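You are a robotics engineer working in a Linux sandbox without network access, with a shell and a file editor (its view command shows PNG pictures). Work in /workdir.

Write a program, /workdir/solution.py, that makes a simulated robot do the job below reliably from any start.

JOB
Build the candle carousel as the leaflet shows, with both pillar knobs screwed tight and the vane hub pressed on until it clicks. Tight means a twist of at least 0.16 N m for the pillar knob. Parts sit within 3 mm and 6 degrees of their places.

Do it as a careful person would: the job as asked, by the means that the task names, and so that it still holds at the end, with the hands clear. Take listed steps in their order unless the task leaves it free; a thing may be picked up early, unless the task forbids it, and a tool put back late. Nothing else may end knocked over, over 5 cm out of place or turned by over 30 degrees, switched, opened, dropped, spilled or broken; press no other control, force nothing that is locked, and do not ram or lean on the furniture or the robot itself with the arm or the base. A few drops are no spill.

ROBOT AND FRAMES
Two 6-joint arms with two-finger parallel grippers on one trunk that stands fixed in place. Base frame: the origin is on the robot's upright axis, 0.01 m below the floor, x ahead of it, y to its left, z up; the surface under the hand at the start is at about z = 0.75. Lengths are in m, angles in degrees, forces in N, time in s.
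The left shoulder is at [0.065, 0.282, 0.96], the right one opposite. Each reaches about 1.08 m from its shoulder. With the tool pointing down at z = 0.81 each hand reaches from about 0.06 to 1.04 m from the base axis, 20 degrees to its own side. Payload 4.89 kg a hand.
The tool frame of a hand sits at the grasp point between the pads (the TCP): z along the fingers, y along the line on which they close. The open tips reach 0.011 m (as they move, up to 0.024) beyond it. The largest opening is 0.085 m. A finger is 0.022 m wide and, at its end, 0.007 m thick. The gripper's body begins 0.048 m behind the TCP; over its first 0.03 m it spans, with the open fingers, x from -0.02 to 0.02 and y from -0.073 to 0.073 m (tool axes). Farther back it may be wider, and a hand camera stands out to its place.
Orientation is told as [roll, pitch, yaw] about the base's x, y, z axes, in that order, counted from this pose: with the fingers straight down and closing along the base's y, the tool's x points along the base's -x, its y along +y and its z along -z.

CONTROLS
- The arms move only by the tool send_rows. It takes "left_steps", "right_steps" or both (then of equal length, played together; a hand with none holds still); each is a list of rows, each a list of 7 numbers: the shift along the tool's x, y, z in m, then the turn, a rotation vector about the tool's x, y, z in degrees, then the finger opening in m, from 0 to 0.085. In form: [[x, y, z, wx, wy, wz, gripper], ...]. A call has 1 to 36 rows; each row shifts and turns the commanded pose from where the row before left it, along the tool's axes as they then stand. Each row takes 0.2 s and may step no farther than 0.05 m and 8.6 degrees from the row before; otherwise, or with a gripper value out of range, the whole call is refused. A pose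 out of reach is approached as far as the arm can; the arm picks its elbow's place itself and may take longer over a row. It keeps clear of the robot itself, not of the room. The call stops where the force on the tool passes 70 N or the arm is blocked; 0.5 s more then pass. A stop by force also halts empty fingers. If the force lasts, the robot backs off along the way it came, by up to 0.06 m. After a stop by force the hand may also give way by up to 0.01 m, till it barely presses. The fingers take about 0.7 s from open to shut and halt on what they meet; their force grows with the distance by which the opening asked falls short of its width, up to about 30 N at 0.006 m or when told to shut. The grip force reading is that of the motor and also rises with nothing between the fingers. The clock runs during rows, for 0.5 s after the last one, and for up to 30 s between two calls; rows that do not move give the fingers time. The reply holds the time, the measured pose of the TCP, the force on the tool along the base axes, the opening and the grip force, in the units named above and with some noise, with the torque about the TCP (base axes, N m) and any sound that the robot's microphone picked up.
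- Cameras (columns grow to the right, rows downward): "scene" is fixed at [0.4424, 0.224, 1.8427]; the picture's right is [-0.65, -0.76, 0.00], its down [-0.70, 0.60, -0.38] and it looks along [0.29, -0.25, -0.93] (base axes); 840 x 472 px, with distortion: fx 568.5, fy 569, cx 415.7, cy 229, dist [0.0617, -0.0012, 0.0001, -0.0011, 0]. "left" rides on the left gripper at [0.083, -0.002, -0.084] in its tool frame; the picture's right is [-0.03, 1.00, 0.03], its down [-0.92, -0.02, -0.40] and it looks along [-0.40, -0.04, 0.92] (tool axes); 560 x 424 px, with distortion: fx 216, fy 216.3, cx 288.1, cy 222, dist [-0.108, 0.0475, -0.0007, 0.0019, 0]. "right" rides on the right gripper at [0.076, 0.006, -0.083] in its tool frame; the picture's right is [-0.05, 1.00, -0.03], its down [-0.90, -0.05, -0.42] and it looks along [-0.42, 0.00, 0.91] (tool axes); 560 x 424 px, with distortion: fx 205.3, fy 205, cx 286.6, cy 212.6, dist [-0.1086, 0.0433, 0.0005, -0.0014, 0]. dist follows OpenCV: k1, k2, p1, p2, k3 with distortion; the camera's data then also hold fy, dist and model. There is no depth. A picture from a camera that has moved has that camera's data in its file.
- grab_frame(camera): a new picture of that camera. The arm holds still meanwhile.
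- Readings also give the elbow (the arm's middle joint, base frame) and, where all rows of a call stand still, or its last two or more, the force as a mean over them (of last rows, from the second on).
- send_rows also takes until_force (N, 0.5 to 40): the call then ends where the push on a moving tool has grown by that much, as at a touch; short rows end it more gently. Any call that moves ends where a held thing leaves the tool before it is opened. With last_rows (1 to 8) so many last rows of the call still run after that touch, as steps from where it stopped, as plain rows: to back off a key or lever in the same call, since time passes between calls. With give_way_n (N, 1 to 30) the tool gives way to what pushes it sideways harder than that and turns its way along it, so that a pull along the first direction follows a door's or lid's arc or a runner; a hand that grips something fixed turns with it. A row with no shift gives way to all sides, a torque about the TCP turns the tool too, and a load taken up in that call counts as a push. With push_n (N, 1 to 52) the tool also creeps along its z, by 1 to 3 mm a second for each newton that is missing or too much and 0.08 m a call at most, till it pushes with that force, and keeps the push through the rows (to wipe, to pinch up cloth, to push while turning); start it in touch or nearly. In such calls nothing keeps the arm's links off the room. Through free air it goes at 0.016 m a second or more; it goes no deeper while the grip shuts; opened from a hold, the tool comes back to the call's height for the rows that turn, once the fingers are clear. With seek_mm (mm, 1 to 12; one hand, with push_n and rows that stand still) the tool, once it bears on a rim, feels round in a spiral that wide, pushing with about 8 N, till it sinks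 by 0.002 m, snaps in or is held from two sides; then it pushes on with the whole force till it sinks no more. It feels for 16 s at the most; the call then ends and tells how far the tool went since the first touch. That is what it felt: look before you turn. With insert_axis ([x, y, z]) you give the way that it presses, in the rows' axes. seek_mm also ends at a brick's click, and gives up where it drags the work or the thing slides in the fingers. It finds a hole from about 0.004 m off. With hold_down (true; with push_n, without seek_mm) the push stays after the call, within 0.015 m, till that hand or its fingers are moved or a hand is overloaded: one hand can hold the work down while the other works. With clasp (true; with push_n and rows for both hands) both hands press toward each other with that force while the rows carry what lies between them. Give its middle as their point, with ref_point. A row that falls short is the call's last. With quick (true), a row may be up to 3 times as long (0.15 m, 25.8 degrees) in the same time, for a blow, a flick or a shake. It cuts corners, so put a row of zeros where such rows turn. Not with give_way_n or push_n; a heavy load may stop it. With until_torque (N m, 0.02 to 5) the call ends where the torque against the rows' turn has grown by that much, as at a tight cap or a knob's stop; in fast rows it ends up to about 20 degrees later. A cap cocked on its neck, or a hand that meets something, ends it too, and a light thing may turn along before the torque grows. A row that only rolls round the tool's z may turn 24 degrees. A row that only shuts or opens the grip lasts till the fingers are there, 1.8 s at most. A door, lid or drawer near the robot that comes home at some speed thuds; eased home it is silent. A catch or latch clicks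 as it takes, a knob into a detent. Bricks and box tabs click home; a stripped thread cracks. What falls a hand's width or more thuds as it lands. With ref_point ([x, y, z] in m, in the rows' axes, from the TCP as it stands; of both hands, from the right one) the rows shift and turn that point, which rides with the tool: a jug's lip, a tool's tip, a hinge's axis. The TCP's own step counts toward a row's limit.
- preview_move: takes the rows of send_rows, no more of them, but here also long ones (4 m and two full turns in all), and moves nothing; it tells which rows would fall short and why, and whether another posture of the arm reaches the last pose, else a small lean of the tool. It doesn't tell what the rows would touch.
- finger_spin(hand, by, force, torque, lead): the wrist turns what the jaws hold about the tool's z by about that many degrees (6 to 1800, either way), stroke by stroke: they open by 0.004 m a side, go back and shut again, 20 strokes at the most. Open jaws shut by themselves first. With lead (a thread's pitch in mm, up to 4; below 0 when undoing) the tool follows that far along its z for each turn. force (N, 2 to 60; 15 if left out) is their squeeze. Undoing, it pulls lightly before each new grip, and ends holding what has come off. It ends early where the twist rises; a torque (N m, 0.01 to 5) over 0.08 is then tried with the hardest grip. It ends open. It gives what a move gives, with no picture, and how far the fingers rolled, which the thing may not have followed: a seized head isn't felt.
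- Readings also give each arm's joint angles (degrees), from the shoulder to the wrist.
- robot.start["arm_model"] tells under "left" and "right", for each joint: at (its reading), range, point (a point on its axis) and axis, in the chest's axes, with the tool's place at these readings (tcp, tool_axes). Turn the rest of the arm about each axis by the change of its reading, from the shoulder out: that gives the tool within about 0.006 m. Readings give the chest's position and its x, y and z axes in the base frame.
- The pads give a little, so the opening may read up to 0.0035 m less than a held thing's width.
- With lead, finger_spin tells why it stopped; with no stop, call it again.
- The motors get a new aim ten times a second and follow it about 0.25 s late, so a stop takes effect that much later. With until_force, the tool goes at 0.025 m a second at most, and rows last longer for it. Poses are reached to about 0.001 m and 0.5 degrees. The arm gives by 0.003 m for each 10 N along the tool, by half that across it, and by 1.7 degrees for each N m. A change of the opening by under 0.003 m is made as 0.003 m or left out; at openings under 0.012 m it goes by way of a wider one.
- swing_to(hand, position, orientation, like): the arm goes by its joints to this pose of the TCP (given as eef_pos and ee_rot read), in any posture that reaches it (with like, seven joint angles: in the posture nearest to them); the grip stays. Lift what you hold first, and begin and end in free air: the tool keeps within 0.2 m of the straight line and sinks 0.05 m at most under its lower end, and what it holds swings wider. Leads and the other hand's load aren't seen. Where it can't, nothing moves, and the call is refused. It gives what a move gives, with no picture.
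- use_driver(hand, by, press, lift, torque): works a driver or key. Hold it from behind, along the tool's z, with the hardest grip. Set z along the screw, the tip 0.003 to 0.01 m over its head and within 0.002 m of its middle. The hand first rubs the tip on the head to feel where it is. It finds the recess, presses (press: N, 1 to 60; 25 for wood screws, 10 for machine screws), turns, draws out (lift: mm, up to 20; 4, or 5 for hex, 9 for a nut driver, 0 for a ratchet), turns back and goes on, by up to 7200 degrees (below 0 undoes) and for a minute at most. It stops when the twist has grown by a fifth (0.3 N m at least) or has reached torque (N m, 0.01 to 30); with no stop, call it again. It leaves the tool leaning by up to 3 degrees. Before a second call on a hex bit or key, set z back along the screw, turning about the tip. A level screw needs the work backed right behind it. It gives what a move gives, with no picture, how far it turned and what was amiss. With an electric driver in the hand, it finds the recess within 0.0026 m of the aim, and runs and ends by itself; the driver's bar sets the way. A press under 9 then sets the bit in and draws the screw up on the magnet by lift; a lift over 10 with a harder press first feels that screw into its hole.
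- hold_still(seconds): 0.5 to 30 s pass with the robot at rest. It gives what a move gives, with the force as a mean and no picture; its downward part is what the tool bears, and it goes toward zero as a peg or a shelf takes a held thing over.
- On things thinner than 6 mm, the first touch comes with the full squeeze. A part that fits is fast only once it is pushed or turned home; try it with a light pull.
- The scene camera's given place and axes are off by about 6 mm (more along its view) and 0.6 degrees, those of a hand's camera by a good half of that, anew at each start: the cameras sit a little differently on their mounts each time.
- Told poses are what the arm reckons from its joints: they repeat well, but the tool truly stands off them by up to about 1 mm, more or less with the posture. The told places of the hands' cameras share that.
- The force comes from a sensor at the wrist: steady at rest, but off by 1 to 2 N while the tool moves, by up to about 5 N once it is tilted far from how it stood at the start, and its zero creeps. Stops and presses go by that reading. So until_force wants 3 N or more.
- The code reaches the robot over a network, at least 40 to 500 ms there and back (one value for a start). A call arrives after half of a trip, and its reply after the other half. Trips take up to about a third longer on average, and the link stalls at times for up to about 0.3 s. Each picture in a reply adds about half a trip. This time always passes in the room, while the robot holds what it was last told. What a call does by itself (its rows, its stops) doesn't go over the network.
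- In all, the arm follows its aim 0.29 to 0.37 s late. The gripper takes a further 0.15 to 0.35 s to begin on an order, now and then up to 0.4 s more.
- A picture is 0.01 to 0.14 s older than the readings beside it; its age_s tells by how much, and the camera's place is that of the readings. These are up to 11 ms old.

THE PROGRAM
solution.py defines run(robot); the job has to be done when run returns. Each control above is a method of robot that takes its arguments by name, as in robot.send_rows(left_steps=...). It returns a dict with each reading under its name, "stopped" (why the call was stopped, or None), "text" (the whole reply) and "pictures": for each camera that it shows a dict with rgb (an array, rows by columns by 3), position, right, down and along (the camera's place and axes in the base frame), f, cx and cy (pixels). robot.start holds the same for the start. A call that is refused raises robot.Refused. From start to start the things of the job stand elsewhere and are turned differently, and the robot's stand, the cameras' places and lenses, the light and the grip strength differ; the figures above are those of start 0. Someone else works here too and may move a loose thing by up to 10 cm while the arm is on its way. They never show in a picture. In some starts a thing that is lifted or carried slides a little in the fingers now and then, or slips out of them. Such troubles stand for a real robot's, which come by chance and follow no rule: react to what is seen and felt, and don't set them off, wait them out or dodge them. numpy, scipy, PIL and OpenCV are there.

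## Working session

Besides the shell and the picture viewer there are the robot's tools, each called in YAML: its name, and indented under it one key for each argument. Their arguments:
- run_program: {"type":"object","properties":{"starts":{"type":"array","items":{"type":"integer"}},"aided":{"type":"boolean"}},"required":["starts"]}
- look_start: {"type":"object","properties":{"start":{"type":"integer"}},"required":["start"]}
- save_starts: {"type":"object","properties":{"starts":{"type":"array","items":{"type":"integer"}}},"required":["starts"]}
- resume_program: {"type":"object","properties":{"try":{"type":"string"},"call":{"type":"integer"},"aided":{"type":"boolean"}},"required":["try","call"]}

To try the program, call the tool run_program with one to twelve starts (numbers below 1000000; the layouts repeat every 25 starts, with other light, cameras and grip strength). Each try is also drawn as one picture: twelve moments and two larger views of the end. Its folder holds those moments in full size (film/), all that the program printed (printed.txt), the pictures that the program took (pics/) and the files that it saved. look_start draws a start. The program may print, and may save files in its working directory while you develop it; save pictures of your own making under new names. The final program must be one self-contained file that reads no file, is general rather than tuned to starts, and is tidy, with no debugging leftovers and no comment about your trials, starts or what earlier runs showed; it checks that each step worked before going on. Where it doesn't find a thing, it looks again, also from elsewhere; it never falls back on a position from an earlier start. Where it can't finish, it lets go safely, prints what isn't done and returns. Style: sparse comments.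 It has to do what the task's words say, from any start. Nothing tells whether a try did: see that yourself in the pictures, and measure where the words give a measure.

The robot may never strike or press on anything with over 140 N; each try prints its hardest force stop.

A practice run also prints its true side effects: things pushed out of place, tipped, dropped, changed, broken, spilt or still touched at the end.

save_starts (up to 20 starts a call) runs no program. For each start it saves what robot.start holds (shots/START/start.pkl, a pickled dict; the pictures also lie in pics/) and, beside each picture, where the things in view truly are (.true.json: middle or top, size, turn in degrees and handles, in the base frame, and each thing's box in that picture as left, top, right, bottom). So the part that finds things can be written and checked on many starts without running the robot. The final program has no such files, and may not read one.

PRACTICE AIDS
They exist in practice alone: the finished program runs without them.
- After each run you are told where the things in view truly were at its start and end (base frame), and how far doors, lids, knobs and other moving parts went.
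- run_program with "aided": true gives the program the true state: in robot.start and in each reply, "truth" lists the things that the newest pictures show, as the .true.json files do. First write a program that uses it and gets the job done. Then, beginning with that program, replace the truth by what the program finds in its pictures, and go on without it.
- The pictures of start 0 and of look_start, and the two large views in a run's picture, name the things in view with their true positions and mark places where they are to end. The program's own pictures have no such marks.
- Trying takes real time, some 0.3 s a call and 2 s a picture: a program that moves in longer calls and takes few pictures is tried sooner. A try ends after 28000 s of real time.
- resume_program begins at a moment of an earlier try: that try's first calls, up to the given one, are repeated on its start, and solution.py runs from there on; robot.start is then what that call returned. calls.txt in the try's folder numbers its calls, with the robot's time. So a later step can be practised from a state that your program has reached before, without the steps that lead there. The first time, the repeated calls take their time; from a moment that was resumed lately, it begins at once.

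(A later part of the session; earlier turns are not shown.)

```bash
cd /workdir && cat src/06_arm.py src/07_plan.py
```

```text
# -------------------------------------------------------------------- arms

DOWN = frame(turn=Y * math.pi)
SHOULDER = np.array([0.06, -0.42, 0.96])
UPPER, FORE, OFFSET, WRIST, HAND = 0.425, 0.392, 0.134, 0.1, 0.242
LIMITS = np.radians([[-80, -60, 14, -50, 20, -168], [80, 100, 150, 250, 142, 168]])
WIDE = 0.085
ARM_BALLS = 32


def tool_pose(place, yaw=0.0, tilt=0.0, roll=0.0):
    """Fingers down, then tilted forward (away from the camera) and turned about the vertical."""
    return frame(place, Z * yaw) @ frame(turn=-Y * tilt) @ frame(turn=X * roll) @ DOWN


def between(a, b, share):
    turn = turn_of(b @ inverse(a)) * share
    return shifted(turned(a, turn, a[:3, 3]), (b[:3, 3] - a[:3, 3]) * share)


def gap(a, b):
    return norm(a[:3, 3] - b[:3, 3]), norm(turn_of(b @ inverse(a)))


def line(a, b, step, turn=7 * DEG):
    distance, angle = gap(a, b)
    count = max(1, math.ceil(distance / step), math.ceil(angle / turn))
    return [between(a, b, (k + 1) / count) for k in range(count)]


class Arm:
    """One arm: its kinematics (the left mirrors the right), its readings and the pose it was last told."""

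    def __init__(self, robot, side):
        self.robot, self.side = robot, side
        self.mirror = np.array([1, 1 if side == "right" else -1, 1])
        self.root = SHOULDER * self.mirror
        self.rest = tool_pose(np.array([0.55, -0.45, 1.05]) * self.mirror)
        self.clicks, self.misses, self.grasp, self.hold = 0, 0, None, None
        self.read(robot.start)
        self.aim, self.grip, self.held = self.pose, min(self.opening, WIDE), None
        self.fix = np.eye(4)
        self.bracket = inverse(self.pose) @ View(self.picture(), self).told
        self.hands = {}

    @property
    def lens(self):
        return self.bracket @ self.fix

    def hand(self, opening):
        key = round(opening / MM)
        if key not in self.hands:
            self.hands[key] = Hand(key * MM, self.bracket)
        return self.hands[key]

    def read(self, reply):
        roll, pitch, yaw = np.radians(reply[self.side + "_ee_rot"])
        self.pose = tool_pose(reply[self.side + "_eef_pos"], yaw, -pitch, roll)
        self.force = np.array(reply[self.side + "_wrist_force"])
        self.opening, self.stopped = reply[self.side + "_opening"], reply["stopped"]
        self.clicks += bool(re.search("heard:.*(snap|click)", reply["text"]))

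    def picture(self):
        return self.robot.grab_frame(camera=self.side)["pictures"][self.side]

    def joints(self, pose, strict=True):
        """The six joint angles for a tool pose, or None where it is out of reach."""
        x, _, z, place = pose[:3].T * self.mirror
        wx, wy, wz = place - SHOULDER - HAND * z
        if strict and math.hypot(wx, wy) < 0.3:
            return None
        pan = math.atan2(wy, wx) - math.asin(OFFSET / math.hypot(wx, wy))
        c, s = math.cos(pan), math.sin(pan)
        out, across = c * z[0] + s * z[1], c * z[1] - s * z[0]
        slope = math.atan2(out, -z[2])
        u, v = c * wx + s * wy - WRIST * math.cos(slope), wz - WRIST * math.sin(slope)
        cosine = min(1, (u * u + v * v - UPPER ** 2 - FORE ** 2) / (2 * UPPER * FORE))
        elbow = math.acos(cosine)
        lift = math.atan2(u, v) - math.atan2(FORE * math.sin(elbow), UPPER + FORE * cosine)
        link = np.array([c * math.cos(slope), s * math.cos(slope), math.sin(slope)])
        roll = math.atan2(link @ (pose[:3, 1] * self.mirror) * self.mirror[1], -link @ x)
        angles = np.array([pan, lift, elbow, lift + elbow + slope, math.acos(np.clip(across, -1, 1)), roll])
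        return angles if not strict or ((angles > LIMITS[0]) & (angles < LIMITS[1])).all() else None

    def forward(self, angles):
        """The tool pose at these joint angles, and the links as balls (x, y, z, radius)."""
        pan, lift, elbow, pitch, bend, roll = angles
        out, side = polar(1, pan), polar(1, pan + math.pi / 2)
        slope = pitch - lift - elbow
        link = math.cos(slope) * out + math.sin(slope) * Z
        under = math.sin(slope) * out - math.cos(slope) * Z
        knee = SHOULDER + UPPER * (math.sin(lift) * out + math.cos(lift) * Z)
        end = knee + FORE * (math.sin(lift + elbow) * out + math.cos(lift + elbow) * Z)
        cross = end + OFFSET * side
        wrist = cross + WRIST * link
        z = math.cos(bend) * side + math.sin(bend) * under
        flank = math.sin(bend) * side - math.cos(bend) * under
        x = math.sin(roll) * flank - math.cos(roll) * link
        y = math.cos(roll) * flank + math.sin(roll) * link
        pose = np.eye(4)
        pose[:3] = (np.array([x, y * self.mirror[1], z, wrist + HAND * z]) * self.mirror).T
        limbs = ((SHOULDER + OFFSET * side, knee + OFFSET * side, 0.065, 6), (knee, knee + 0.15 * side, 0.07, 3),
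                 (knee, end, 0.05, 8), (end - 0.025 * side, cross, 0.05, 5),
                 (cross - 0.03 * link, wrist, 0.05, 4), (wrist - 0.03 * z, wrist + 0.09 * z, 0.048, 5))
        starts, ends, radii, counts = zip(*limbs)
        shares = np.array([[k / (count - 1)] for count in counts for k in range(count)])
        centres = np.repeat(starts, counts, 0) * (1 - shares) + np.repeat(ends, counts, 0) * shares
        return pose, np.column_stack([centres * self.mirror, np.repeat(radii, counts)])

    def body(self, pose):
        """Balls round the links, the camera, the hand and what it holds."""
        parts = [(self.lens[:3, 3], 0.035), (-Z * 0.08, 0.08), (-Z * 0.015, 0.03 + self.opening / 2)]
        if self.held:
            parts.append((apply(self.held.local, self.held.shape.middle), self.held.shape.radius))
        links = self.forward(self.joints(pose, strict=False))[1]
        return np.vstack([links] + [[*apply(pose, centre), radius] for centre, radius in parts])

    def effort(self, pose):
        turns = self.joints(pose, strict=False) - self.joints(self.aim, strict=False)
        return 0.2 * math.sqrt(abs(turns) @ (3, 2, 1, 1, 1, 1))

    def glide(self, start, end, step=0.04, turn=8.3 * DEG):
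        """Poses on the way that is straight in the joints' angles."""
        a, b = self.joints(start, strict=False), self.joints(end, strict=False)
        count = len(line(start, end, step, turn))
        while True:
            poses = [self.forward(a + (b - a) * k / count)[0] for k in range(1, count)] + [end]
            excess = np.max([np.divide(gap(p, q), (step, turn)) for p, q in zip([start] + poses, poses)])
            if excess <= 1:
                return poses
            count = math.ceil(count * excess)

    def follow(self, poses, **options):
        """Sends one row for each pose. Returns whether the arm went through without a stop."""
        for first in range(0, len(poses), 36):
            chunk = [self.aim] + poses[first:first + 36]
            steps = [inverse(a) @ b for a, b in zip(chunk, chunk[1:])]
            rows = [[*step[:3, 3].tolist(), *np.degrees(turn_of(step)).tolist(), float(self.grip)] for step in steps]
            self.read(self.robot.send_rows(**{self.side + "_steps": rows}, **options))
            self.aim = chunk[-1]
            if set(options) - {"until_force"} or self.stopped and "on the row's line" not in self.stopped:
                self.aim = self.pose
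            elif self.stopped:
                way = chunk[-1][:3, 3] - chunk[0][:3, 3]
                self.aim = between(chunk[0], chunk[-1], (self.pose[:3, 3] - chunk[0][:3, 3]) @ way / (way @ way))
            if self.held and self.opening < 2.5 * MM:
                thing = self.let_go()
                thing.lost = True
                raise Trouble(f"the {thing.kind} slipped out of the fingers")
            if self.stopped:
                return False
        return True

    def move(self, pose, step=0.02, **options):
        return self.follow(line(self.aim, pose, step), **options)

    def shift(self, by, step=0.02, **options):
        return self.move(shifted(self.aim, by), step, **options)

        self.grip = min(opening, WIDE)
        self.follow([self.aim] * 2)

    def settle(self):
        """The pads centre what they hold: it can only slide and turn between them."""
        pad = frame(self.grasp.pad)
        slide = inverse(pad) @ self.held.local @ self.hold @ pad
        self.held.local = pad @ frame(slide[:3, 3] * (1, 0, 1), turn_of(slide) * Y) @ inverse(self.hold @ pad)

    def pads(self):
        """Axes between the pads, with z the way in which a held thing would sag."""
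        return frame(self.grasp.pad, Y * math.atan2(-self.pose[2, 0], -self.pose[2, 2]))

    def seek(self):
        self.follow([self.aim] * 2, push_n=8, seek_mm=3, insert_axis=(-self.aim[2, :3]).tolist())

    def spin(self, **order):
        self.read(self.robot.finger_spin(hand=self.side, **order))
        self.aim = self.pose

    def let_go(self):
        thing, self.held = self.held, None
        thing.attach(None)
        return thing

    def trim(self, point, place):
        """Brings a point of the tool to a place. Turning about the wrist is finer than shifting."""
        for _ in range(3):
            miss = place - apply(self.pose, point)
            if norm(miss * (1, 1, 0.4)) < 0.38 * MM:
                break
            wrist = apply(self.aim, -Z * HAND)
            lever = apply(self.aim, point) - wrist
            turn, share = np.cross(lever, miss) / (lever @ lever), lever @ miss / (lever @ lever)
            self.move(shifted(turned(self.aim, turn, wrist), share * lever))


# ---------------------------------------------------------------- planning

class Grasp:
    """A tool pose in a thing's axes. The pads meet `depth` behind their tips and reach down to `floor`."""

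    def __init__(self, width, depth, tilt, floor=0.0, at=(0, 0, 0), turn=np.eye(4), play=14, cost=0.0, final=True):
        corner = np.clip(11 - depth, 0, 4) * np.sign(tilt)
        below = depth * math.cos(tilt * DEG) + (11 - abs(corner)) * math.sin(abs(tilt) * DEG)
        at = np.array([*at[:2], max(at[2], floor + below) if floor else at[2]])
        self.pad = np.array([corner * MM, 0, tip_reach(width * MM) - depth * MM])
        self.pose = frame(at * MM) @ turn @ tool_pose((0, 0, 0), 0, tilt * DEG) @ frame(-self.pad)
        self.width, self.wide, self.final = width * MM, (width + play) * MM, final
        self.cost = cost + (tilt / 45) ** 2 + 0.15 * max(0, 14 - play)


def all_grasps(kind):
    for tilt, play in itertools.product((0, 12, 25, 35, 45, 55, 65, 78), (14, 8)):
        for tilt in {tilt, -tilt}:
            grasp = functools.partial(Grasp, tilt=tilt, play=play)
            if kind == "tealight":
                yield grasp(38, 7, floor=8.3, final=abs(tilt) < 30)
                yield grasp(38, 8, floor=3, final=False)
            elif kind == "turntable":
                yield grasp(14, 10, at=Z * 98)
                yield grasp(14, 14, at=Z * 85)
                yield grasp(14, 9, at=Z * 70, cost=0.5)
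                yield grasp(5.6, 7, at=Z * 135, cost=1.5, play=play + 8)
            elif kind == "tree":
                yield grasp(24.8, 11, floor=3, at=Z * 18, final=abs(tilt) > 20)
                yield grasp(21, 6, at=Z * 31, cost=2, play=play + 4, final=False)
            elif kind == "snowman":
                yield grasp(24.2, 12, at=Z * 24, final=abs(tilt) > 20)
            elif kind == "pillar":
                yield grasp(21, 16, at=Z * 80)
                yield grasp(21, 14, at=Z * 56)
                yield grasp(21, 9, at=Z * 70, cost=0.5)
            elif kind == "crossbar":
                yield grasp(24.4, 7, floor=2.6, final=abs(tilt) < 20)
                for roll in (-110, -90, -70, 70, 90, 110):
                    yield grasp(14, 3, at=Z * 6, turn=frame(turn=X * roll * DEG), play=play + 6, final=False)
            elif kind == "knob":
                yield grasp(25.4, 9, floor=2.6, final=tilt == 0)
            elif kind == "hub":
                yield grasp(14, 9, floor=16.4, final=tilt == 0)
            elif kind == "base" and abs(tilt) < 50 and play > 10:
                yield from (grasp(18, 8, floor=24.3, turn=turn) for turn in spins(180, 15))
            elif kind == "rack" and abs(tilt) < 50:
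                yield from (grasp(48, 8, floor=10, at=Y * y, turn=frame(turn=Z * 90 * DEG), cost=abs(y) / 100)
                            for y in range(-88, 89, 22))
            elif kind == "vane" and abs(tilt) < 60:
                grasp = functools.partial(grasp, play=play / 2 + 4)
                for flip in spins(360, 180):
                    for floor, cost in ((2, 0), (3, 0.2), (4, 1)):
                        yield grasp(11.8, 6, floor=floor, at=X * 14, turn=flip, cost=cost, final=abs(tilt) < 40)
                    for roll in np.arange(0, 360, 7.5) * DEG if play < 10 and abs(tilt) < 40 else []:
                        askew = abs(math.sin(2 * roll))
                        for depth in (3.5, 1)[:1 + (askew < 0.6)]:
                            yield grasp(11.8 * math.sqrt(1 + askew), depth, at=(18, 0, 5.9), final=False,
                                        turn=frame(turn=X * roll) @ flip, cost=4.5 - depth + askew / 2)


@functools.cache
def grasps(kind, arm):
    """The grasps in which only the pads come near the thing, the best first."""
    found = []
    for grasp in all_grasps(kind):
        gaps = [arm.hand(opening).gaps(apply(inverse(backed(grasp.pose, by)), SHAPES[kind].cloud))[2:].min()
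                for opening, by in ((grasp.width, 0), (grasp.wide, 0), (grasp.wide, 0.03), (grasp.wide, 0.06))]
        if min(gaps) > (4 if kind == "base" else 1) * MM:
            found.append(grasp)
    return sorted(found, key=lambda grasp: grasp.cost)


@functools.cache
def symmetries(kind):
    return [np.eye(4)] if kind == "vane" else spins(360, 180 if kind in ("crossbar", "base", "rack") else 15)


def backed(pose, by=0.06):
    return pose @ frame(-Z * by)


def cheapest(options):
    return min((option for option in options if option and option[0] < math.inf),
               key=lambda option: option[0], default=None)


Move = collections.namedtuple("Move", "cost arm thing grasp hold goal")
NEEDED = np.array([0.4, 0.4] + [1, 3, 3, 3] * 2 + [3, 5, 5, 8, 8]) * MM
TRANSIT = 16 * MM


class Space:
    """The table and the things on it as obstacles."""

    def __init__(self, scene, without=(), shunned=()):
        self.height, self.shunned = scene.height, shunned
        self.points = np.vstack([[[0, 0, -9]]] + [apply(t.pose, t.shape.cloud)
                                                  for t in scene.things if t not in without and not t.lost])
        self.tree = cKDTree(self.points)

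    def gaps(self, arm, pose, opening):
        """The room round each box of the hand and, last, round the links."""
        hand = arm.hand(opening)
        near = self.points[self.tree.query_ball_point(apply(pose, (0.015, 0, -0.06)), 0.125, return_sorted=False)]
        boxes = np.minimum(hand.gaps(apply(inverse(pose), near)), apply(pose, hand.corners)[..., 2].min(1) - self.height)
        balls = arm.forward(arm.joints(pose, strict=False))[1][9:]
        links = np.minimum(self.tree.query(balls[:, :3], distance_upper_bound=0.1)[0], balls[:, 2] - self.height)
        return np.append(boxes, (links - balls[:, 3]).min())

    def room(self, arm, pose, grip=None):
        """The room round the arm with what it holds, at this opening or the present one."""
        room = self.gaps(arm, pose, grip or arm.opening).min()
        if arm.held:
            load = apply(pose @ arm.held.local, arm.held.shape.cloud[::2])
            room = min(room, load[:, 2].min() - self.height, self.tree.query(load, distance_upper_bound=0.03)[0].min())
        return room

    def cost(self, arm, pose, grasp, rise, limit):
        """How awkward it is to open or shut here, with the thing coming or going from `rise` above."""
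        angles = []
        for end in (pose, shifted(pose, Z * rise), backed(pose)):
            angles.append(arm.joints(end))
            if angles[-1] is None or abs(angles[-1][5]) > 160 * DEG:
                return math.inf
        angles = np.array(angles) / DEG
        cost = strain = (ramp(angles[:, 2].min(), 32, 14) + ramp(abs(angles[0, 4] - 90), 35, 70)
                         + abs(angles[0, 5]) / 600 + 2 * ramp(pose[1, 3] * arm.mirror[1], 0.2, 0.4)
                         + sum(np.less(gap(pose, other), (0.012, 12 * DEG)).all() for other in self.shunned))
        stations = [(backed(pose, by), grasp.wide) for by in (0, 0.02, 0.04, 0.06)]
        stations += [(shifted(pose, Z * by), grasp.width) for by in np.linspace(0, rise, 2 + int(rise / 0.03))]
        gaps = math.inf
        for station in stations:
            if cost >= limit or (gaps := np.minimum(gaps, self.gaps(arm, *station) - NEEDED)).min() < 0:
                return math.inf
            cost = strain + 0.6 * (ramp(gaps, 0.01, 0) ** 2).sum()
        return cost

    def easiest(self, arm, kind, grasp, hold, poses, rise, limit=math.inf):
        """(cost, pose) among these poses of a thing and their like, for the tool pose `hold` in its axes."""
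        best = None
        for pose, spin in itertools.product(poses, symmetries(kind)):
            if (cost := self.cost(arm, pose @ spin @ hold, grasp, rise, limit)) < limit:
                best, limit = (cost, pose @ spin), cost
        return best

    def move(self, arms, thing, start, lift, goals, rise, final, limit=math.inf):
        """The best way to take a thing at `start` and bring it to one of the goals, or None."""
        best, level = None, start
        if len(symmetries(thing.kind)) > 2 and lean(start) > 20 * DEG:
            level = start @ frame(turn=Z * heading(start[2, :3]))
        options = [(grasp, arm) for arm in arms for grasp in grasps(thing.kind, arm) if grasp.final or not final]
        for grasp, arm in sorted(options, key=lambda option: option[0].cost):
            left = limit - grasp.cost
            take = left > 0 and self.easiest(arm, thing.kind, grasp, grasp.pose, [level], lift, left)
            put = take and (self.easiest(arm, thing.kind, grasp, grasp.pose, goals, rise, left - take[0])
                            if goals else (0, take[1]))
            if put:
                spin, limit = inverse(start) @ take[1], grasp.cost + take[0] + put[0]
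                best = Move(limit, arm, thing, grasp, spin @ grasp.pose, put[1] @ inverse(spin))
        return best

    def grip(self, arms, thing):
        """The best way to take a thing and put it back, or None."""
        return self.move(arms, thing, thing.pose, thing.sunk, None, 0, False)

    def covers(self, thing):
        points = apply(inverse(thing.pose), self.points[self.tree.query_ball_point(thing.middle, 0.1)])
        points = points[~thing.shape.contains(points, 2 * MM)]
        return any(thing.shape.contains(points - thing.pose[2, :3] * by * MM, 2 * MM).any() for by in range(4, 40, 4))

    def ladder(self, arm, pose, balls, grip=None):
        """Poses that lead from this one up into the open, round whatever is in the way."""
        inward = unit((arm.root - pose[:3, 3]) * (1, 1, 0))
        axes = np.array([Z, inward, np.cross(Z, inward)]) * 0.02
        queue, seen, highest = [(0, (0, 0, 0), [], 0)], {(0, 0, 0)}, [pose]
        while queue and len(seen) < 600 and highest[-1][2, 3] < self.height + 0.36:
            _, cell, rungs, needed = heapq.heappop(queue)
            rung = shifted(pose, cell @ axes)
            if rungs and (arm.joints(rung) is None or not apart(arm, [rung], balls)):
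                continue
            room = self.room(arm, rung, grip)
            if rungs and min(room, self.room(arm, between(rungs[-1], rung, 0.5), grip)) < needed:
                continue
            if rung[2, 3] > highest[-1][2, 3]:
                highest = rungs + [rung]
            for step in itertools.product((0, 1), (-1, 0, 1), (-1, 0, 1)):
                up, back, side = after = tuple(np.add(cell, step))
                if after not in seen:
                    seen.add(after)
                    rank = 0.3 * (abs(side) + abs(back)) - 0.28 * back - up
                    heapq.heappush(queue, (rank, after, rungs + [rung], min(room - MM, 9 * MM)))
        return highest

    def route(self, arm, goal, lowest, balls, grip=None):
        """Legs of poses up, across and down to the goal, clear of the things and of the other arm's balls."""
        def clear(a, b):
            poses = [a] + arm.glide(a, b, 0.025)
            return (all(self.room(arm, pose, grip) > TRANSIT for pose in [b] + poses[::3] + poses[1::3] + poses[2::3])
                    and apart(arm, poses, balls))

        def corners(rungs):
            ways = unit(np.diff([rung[:3, 3] for rung in rungs], axis=0))
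            return [rung for k, rung in enumerate(rungs[1:]) if k + 1 == len(ways) or ways[k] @ ways[k + 1] < 0.999]

        def nearer(pose):
            place = arm.root + unit((pose[:3, 3] - arm.root) * (1, 1, 0)) * 0.62
            return shifted(pose, (*place[:2], self.height + 0.33) - pose[:3, 3])

        ladders = self.ladder(arm, arm.aim, balls), self.ladder(arm, goal, balls, grip)
        for detour, level in itertools.product(range(3), np.arange(lowest, 0.4, 0.03) + self.height):
            up, down = (rungs[:1 + sum(rung[2, 3] < level for rung in rungs)] for rungs in ladders)
            stops = [up[-1], *([], [nearer(up[-1]), nearer(down[-1])], [arm.rest])[detour], down[-1]]
            if all(arm.joints(b) is not None and clear(a, b) for a, b in zip(stops, stops[1:])):
                return [corners(up)] + [[stop] for stop in stops[1:]] + [corners(down[::-1])]
        return None


def apart(arm, poses, balls, margin=0.02):
    return balls is None or all(
        (cdist(own[:, :3], balls[:, :3]) - own[:, 3:] - balls[:, 3]).min() > margin for own in map(arm.body, poses))


def outlooks(arm, point, slopes, distances):
    """(tool pose, line of sight) from which the hand's camera looks past the fingers at a point."""
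    for yaw, slope, flipped in itertools.product(np.arange(0, 360, 20) * DEG, np.radians(slopes), (0, 1)):
        pose = tool_pose((0, 0, 0), *((yaw + math.pi, slope - 92 * DEG) if flipped else (yaw, 75 * DEG - slope)))
        for distance in distances:
            sight = polar(math.cos(slope), yaw, -math.sin(slope)) * distance
            outlook = shifted(pose, point - sight - apply(pose, arm.lens[:3, 3]))
            if arm.joints(outlook) is not None:
                yield outlook, sight


class Floor:
    """The table from above: the room round each spot of the part that is known to be table."""

    CELL = 5 * MM

    def __init__(self, outline, obstacles):
        self.low = outline.min(0) - 0.15
        size = tuple(self.cells(outline.max(0) + 0.15))
        table = cv2.fillConvexPoly(np.zeros(size, np.uint8), cv2.convexHull(self.cells(outline)[:, ::-1].copy()), 1)
        self.spots = np.argwhere(table[::2, ::2]) * 2 * self.CELL + self.low
        cells = self.cells(obstacles[:, :2])
        free = np.ones(size, np.uint8)
        free[tuple(cells[((cells >= 0) & (cells < size)).all(1)].T)] = 0
        self.map = cv2.distanceTransform(free, cv2.DIST_L2, 5) * self.CELL * table

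    def cells(self, places):
        return ((places - self.low) / self.CELL).round().astype(np.int32)

    def room(self, footprint):
        """For each spot, the room round these points when they are laid on it."""
        footprint = footprint[thin(footprint[:, :2], 8 * MM), :2]
        return self.map[tuple(self.cells(self.spots[:, None] + footprint).T)].min(0)
```

```bash
cd /workdir && cat src/08_work.py
```

```text
# ---------------------------------------------------------------- handling

SURVEY = [(0.70, -0.50, 0, 0), (0.88, -0.52, 0, 20), (0.84, -0.42, 90, 25), (0.88, -0.25, 10, 20),
          (0.82, -0.28, -90, 10), (0.85, -0.05, 30, 20), (0.70, -0.08, 0, -5), (0.68, -0.25, 165, 0)]
LEAFLET = ["tealight", "turntable", "tree", "snowman", "pillar", "crossbar", "knob", "hub", "vane"]
HOVER = 18 * MM
RACK_LEEWAY = 40 * MM


class Worker:
    """Moves the arms about the table and keeps track of the things on it."""

    def __init__(self, robot):
        self.robot, self.scene = robot, Scene()
        self.arms = [Arm(robot, side) for side in ("right", "left")]
        self.main, self.table = self.arms[0], None
        self.start_afresh()

    def start_afresh(self):
        self.shunned, self.reserved = [], np.zeros((0, 3))
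        for thing in self.scene.things:
            thing.alarms = 0

    def other(self, arm):
        return self.arms[arm is self.arms[0]]

    def the(self, kind):
        return self.scene.all(kind)[0]

    def space(self, *without):
        return Space(self.scene, without, self.shunned)

    def holder(self):
        return next((arm for arm in self.arms if arm.held), None)

    def go(self, arm, stops):
        poses = [pose for a, b in zip([arm.aim] + stops, stops) for pose in arm.glide(a, b)]
        if poses and (not arm.follow(poses) or gap(arm.pose, stops[-1])[0] > 8 * MM):
            arm.follow([arm.aim] * 3)
            if gap(arm.pose, stops[-1])[0] > 8 * MM:
                arm.aim = arm.pose
                raise Trouble(f"the {arm.side} arm did not arrive")
        arm.aim = between(arm.aim, arm.pose, 0.5 * bool(poses))

    def drive(self, arm, legs, grip=None):
        """Follows a route. The fingers take their new opening up in the open."""
        for leg in legs:
            self.go(arm, leg)
            if grip and grip != arm.grip:
                arm.set_grip(grip)

    def travel(self, arm, goal, then=(), grip=None):
        """Brings the tool to the goal. The other arm makes way, also for the poses that will follow."""
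        other, space = self.other(arm), self.space(arm.held)
        lowest = 0.21 * any(t.lost for t in self.scene.things)
        balls = other.body(other.aim)
        legs = apart(arm, [goal, *then], balls) and space.route(arm, goal, lowest, balls, grip)
        if not legs and gap(other.aim, other.rest)[0] > 0.01:
            self.drive(other, self.space(other.held).route(other, other.rest, lowest, arm.body(arm.aim)) or [])
            balls = other.body(other.aim)
            legs = apart(arm, [goal, *then], balls) and space.route(arm, goal, lowest, balls, grip)
        if not legs:
            raise Trouble(f"no free way for the {arm.side} arm")
        self.drive(arm, legs, grip)

    def look(self, arm):
        other = self.other(arm)
        hands = [(a.hand(a.opening).shape, a.pose) for a in self.arms]
        return View(arm.picture(), arm, hands, other.body(other.pose)[:ARM_BALLS])

    def audit(self, view):
        """Marks the loose things that should show in this view and don't."""
        for thing in self.scene.things:
            distance, above = norm(view.eye - thing.middle), view.eye[2] - thing.middle[2]
            if not (thing.parent or thing.alarms or thing.kind == "leaflet") and distance < min(0.4, above / 0.4):
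                others, before = [t for t in self.scene.things if t is not thing], thing.pose
                points = apply(before, thing.shape.skin[thing.shape.lit(before)[:24]])
                if view.unblocked(points, others).mean() > 0.8 and rating(thing, [view], others) < 0.2:
                    thing.lost |= not self.confirm(thing, [view])
                    if gap(before, thing.pose)[0] < 5 * MM:
                        thing.pose = before

    def confirm(self, thing, views):
        """Fits a resting thing anew. Returns whether it is there."""
        before, things = thing.pose, self.scene.things
        turn = 5 * (len(symmetries(thing.kind)) < 3 or thing.kind == "hub" or lean(before) > 20 * DEG)
        if refine(thing, views, freedom(3, 0, 0, turn), things) > 0.6:
            return True
        if rating(thing, views, things) > 0.55 * SURE.get(thing.kind, 0.48):
            return True
        thing.pose = before
        return False

    def photograph(self, turn=0.0):
        views = []
        for arm in self.arms:
            goals = [tool_pose(np.array([x, y, 1.0]) * arm.mirror, (yaw - turn) * DEG * arm.mirror[1], tilt * DEG)
                     for x, y, yaw, tilt in SURVEY]
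            for goal in goals + [arm.rest]:
                grip = None if arm.held else WIDE
                if self.table is None:
                    self.drive(arm, [[goal]], grip)
                elif arm.joints(goal) is not None and self.space(arm.held).room(arm, goal, grip) > TRANSIT:
                    with contextlib.suppress(Trouble):
                        self.travel(arm, goal, grip=grip)
                if goal is not arm.rest:
                    views.append(self.look(arm))
        return views

    def survey(self):
        scene, views = self.scene, []
        for arm in self.arms:
            self.go(arm, [arm.rest])
        for turn in (0, 35, 70):
            views += self.photograph(turn)
            scene.survey(views)
            missing = [kind for kind in ["base", *LEAFLET] if len(scene.all(kind)) < KIT[kind]]
            if not missing:
                break
        else:
            raise Unfinished("not found: " + ", ".join(missing))
        self.table = np.vstack([apply(t.pose, t.shape.cloud) if t.kind in TOPS else t.middle
                                for t in scene.things if t.kind != "leaflet"])[:, :2]
        self.main = min(self.arms, key=lambda arm: norm(self.the("turntable").place - arm.root))
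        rise = self.feel_table() - scene.height
        if abs(rise) < 6 * MM:
            scene.height += rise
            for thing in scene.things:
                thing.pose = shifted(thing.pose, Z * rise)
        scene.calibrate(views, (3, 2, 2), 1e-6)
        for thing in scene.things:
            tilt = 4 * (lean(thing.pose) > DEG or thing.kind == "vane")
            refine(thing, best_views(thing, views, 5), freedom(2, tilt / 2, tilt, 2), scene.things, reaches=(3, 2, 2))

    def feel_table(self):
        arm, space = self.other(self.main), self.space()
        floor = Floor(self.table, space.points)
        distance = norm(floor.spots - arm.root[:2], axis=1)
        spot = floor.spots[(np.minimum(floor.room(np.zeros((1, 3))), 0.06) - abs(distance - 0.78) / 5).argmax()]
        place = np.array([*spot, self.scene.height + tip_reach(0.02) + 0.03])
        self.travel(arm, tool_pose(place, heading(place - arm.root)), grip=0.02)
        arm.shift(-Z * 0.02, until_force=5)
        arm.shift(-Z * 0.02, MM, until_force=3)
        height = arm.pose[2, 3] - tip_reach(arm.grip)
        arm.shift(Z * 0.03)
        return height

    def peer(self, point, views):
        """Looks at a point from a side that these views don't have."""
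        sights = [unit(point - view.eye) for view in views]
        options = []
        for arm in self.arms:
            for pose, sight in outlooks(arm, point, (45, 60, 75), (0.3, 0.36, 0.42)):
                if not arm.held and pose[2, 3] > self.scene.height + 0.2:
                    novelty = min([0.8] + [norm(unit(sight) - s) for s in sights])
                    options.append((6 * norm(sight) - 3 * novelty + arm.effort(pose), arm, pose))
        space = self.space()
        for _, arm, pose in sorted(options, key=lambda option: option[0]):
            if space.room(arm, pose, WIDE) > TRANSIT:
                with contextlib.suppress(Trouble):
                    self.travel(arm, pose, grip=WIDE)
                    return self.look(arm)
        raise Trouble("there is no free place to look from")

    def find_lost(self):
        scene = self.scene
        for thing in [t for t in scene.things if t.lost]:
            print(f"Looking for the {thing.kind}.")
            point = np.array([*thing.middle[:2], scene.height])
            views, region = [], (point - 0.22, point + 0.22)
            for count in (3, 2, 0):
                for _ in range(count):
                    views.append(self.peer(point, views))
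                if not count:
                    views, region = views + self.photograph(), TABLE
                known = Scene(scene.height, [t for t in scene.things if not t.lost and not t.rides(thing)])
                found = known.search(thing.kind, 1, views, region, [thing.pose])
                if found and (found[0].rating > SURE.get(thing.kind, 0.48) * (0.7 + count / 10)):
                    thing.alarms += norm(found[0].middle - thing.middle) < 4 * MM
                    flipped = thing.kind == "base" and found[0].pose[:3, 0] @ thing.pose[:3, 0] < 0
                    thing.pose, thing.lost = found[0].pose @ frame(turn=Z * math.pi * flipped), False
                    break
            else:
                raise Unfinished(f"a {thing.kind} is nowhere to be seen")

    def pick(self, move):
        arm, thing, grasp = move.arm, move.thing, move.grasp
        self.shunned.append(thing.pose @ move.hold)
        self.travel(arm, backed(thing.pose @ move.hold), [thing.pose @ move.hold], grasp.wide)
        for far, near in ((0.06, 0.02), (0.02, 0)):
            view = self.look(arm)
            thing.lost = not self.confirm(thing, [view]) and not thing.alarms
            self.audit(view)
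            if any(t.lost for t in self.scene.things):
                self.shunned.pop()
                arm.move(backed(arm.aim, 0.06 - far))
                raise Trouble("something has been moved")
            goal = thing.pose @ move.hold
            arm.move(backed(goal, far))
            if not arm.move(backed(goal, near), until_force=6) and gap(arm.pose, goal)[0] > 2.5 * MM:
                arm.move(backed(goal))
                thing.lost = True
                raise Trouble(f"the fingers met something beside the {thing.kind}")
        if not arm.stopped:
            arm.trim(grasp.pad, apply(goal, grasp.pad))
        arm.set_grip(0)
        if not -6 * MM < arm.opening - grasp.width < (2 if grasp.final else 6) * MM or arm.opening < 2.5 * MM:
            arm.set_grip(grasp.wide)
            arm.move(backed(goal))
            thing.lost, thing.fumbles = True, thing.fumbles + 1
            raise Trouble(f"the {thing.kind} was not gripped properly")
        self.shunned.pop()
        thing.attach(arm)
        arm.held, arm.grasp, arm.hold = thing, grasp, move.hold
        arm.misses = thing.alarms = thing.fumbles = 0
        arm.settle()
        arm.shift(Z * thing.sunk, 0.008)

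    def release(self, arm):
        thing, grasp = arm.let_go(), arm.grasp
        arm.set_grip(arm.opening + min(8 * MM, grasp.wide - grasp.width))
        for back in (0.06, 0.04, 0.02):
            if arm.joints(backed(arm.aim, back)) is not None:
                arm.move(backed(arm.aim, back), 0.012)
                break

    def set_down(self, arm, goal):
        thing = arm.held
        pose = goal @ inverse(thing.local)
        if thing.kind in TOPS:
            end = shifted(pose, Z * thing.sunk)
            self.travel(self.other(arm), self.other(arm).rest)
            turns = arm.glide(arm.aim, end, 0.008, 3 * DEG)
            places = np.linspace(arm.aim[:3, 3], end[:3, 3], len(turns) + 1)[1:]
            if not arm.follow([shifted(turn, place - turn[:3, 3]) for turn, place in zip(turns, places)]):
                raise Trouble(f"the {thing.kind} met something")
        else:
            self.travel(arm, shifted(pose, Z * HOVER), [pose])
        arm.move(shifted(pose, -Z * 1.5 * MM), 2 * MM, until_force=3.5 + 3 * (thing.kind == "base"))
        self.release(arm)
        thing.pose, thing.sunk = goal, min(thing.sunk, HOVER)
        thing.lost = not self.confirm(thing, [self.look(arm)]) or thing.kind == "crossbar" and lean(goal) > DEG

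    def spots(self, thing, space):
        """Poses in which the thing could wait on the table, in easy reach of both arms."""
        floor = Floor(self.table, np.vstack([space.points, self.reserved]))
        rests = LYING.get(thing.kind, [np.eye(4)])
        if thing.kind == "crossbar" and lean(thing.pose) > 30 * DEG:
            rests = [resting("crossbar", math.copysign(40, thing.pose[2, 1]))]
        reach = np.array([norm(floor.spots - arm.root[:2], axis=1) for arm in self.arms])
        wanted = [self.main, self.holder() or min(self.arms, key=lambda arm: norm(thing.place - arm.root))]
        costs = sum(ramp(reach[self.arms.index(arm)], 0.74, 1.14) * 8 for arm in wanted)
        costs += norm(floor.spots - thing.place[:2], axis=1)
        long = thing.kind in ("vane", "crossbar", "turntable")
        for spin, rest in itertools.product(spins(360, 30) if long else [np.eye(4)] * 4, rests):
            rest = spin @ shifted(rest, apply(rest, thing.shape.middle) * (-1, -1, 0))
            room = floor.room(apply(rest, thing.shape.cloud))
            best = (costs + 2 * ramp(room, 0.06, 0.01) + 9 * (room < 0.012)).argmin()
            if room[best] >= 0.012:
                yield shifted(rest, (*floor.spots[best], self.scene.height))
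            costs += (0.15 if long else 2) * (norm(floor.spots - floor.spots[best], axis=1) < 0.05)

    def blockers(self, thing):
        """The fewest loose things that must give way before this one can be gripped, and that grip."""
        loose = [t for t in self.scene.things if t.kind in (*LEAFLET, "rack") and not t.parent and t is not thing]
        move = self.space(thing, *loose).grip(self.arms, thing)
        if not move:
            raise Unfinished(f"there is no way to grip the {thing.kind}")
        for other in sorted(loose, key=lambda t: -t.shape.radius):
            rest = [t for t in loose if t is not other]
            space = self.space(thing, *rest)
            if space.cost(move.arm, thing.pose @ move.hold, move.grasp, thing.sunk, math.inf) < math.inf:
                loose = rest
            elif instead := space.grip(self.arms, thing):
                loose, move = rest, instead
        return loose, move

    def shift_rack(self, rack, thing, ignored):
        """Moves a rack aside, by as little as lets the fingers at a thing beside it."""
        space, before, options = self.space(rack), rack.pose, []
        riders = [t for t in self.scene.things if t.kind in LEAFLET and t.place[2] > rack.place[2] + 18 * MM
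                  and rack.shape.contains(apply(inverse(before), [t.place - Z * 12 * MM]))[0]]
        around = apply(inverse(before), self.space(rack, *riders).points)
        crowding = rack.shape.contains(around, 3 * MM).sum()
        for radius, angle in itertools.product((20 * MM, 32 * MM), np.arange(0, 360, 30) * DEG):
            way = polar(radius, angle)
            bumps = max(rack.shape.contains(around - way * share, 3 * MM).sum() for share in (0.5, 1))
            rack.pose = before @ frame(way)
            if norm(rack.strayed + way) < RACK_LEEWAY and bumps <= crowding:
                move = self.space(thing, *ignored).grip(self.arms, thing)
                options.append(move and (move.cost + 30 * radius + bumps / 10, way))
        rack.pose = before
        best, move = cheapest(options), space.grip(self.arms, rack)
        if not (best and move):
            return False
        self.pick(move)
        rack.strayed = rack.strayed + best[1]
        for rider in riders:
            rider.pose = shifted(rider.pose, before[:3, :3] @ best[1])
        self.set_down(move.arm, before @ frame(best[1]))
        thing.lost = True
        return True
```

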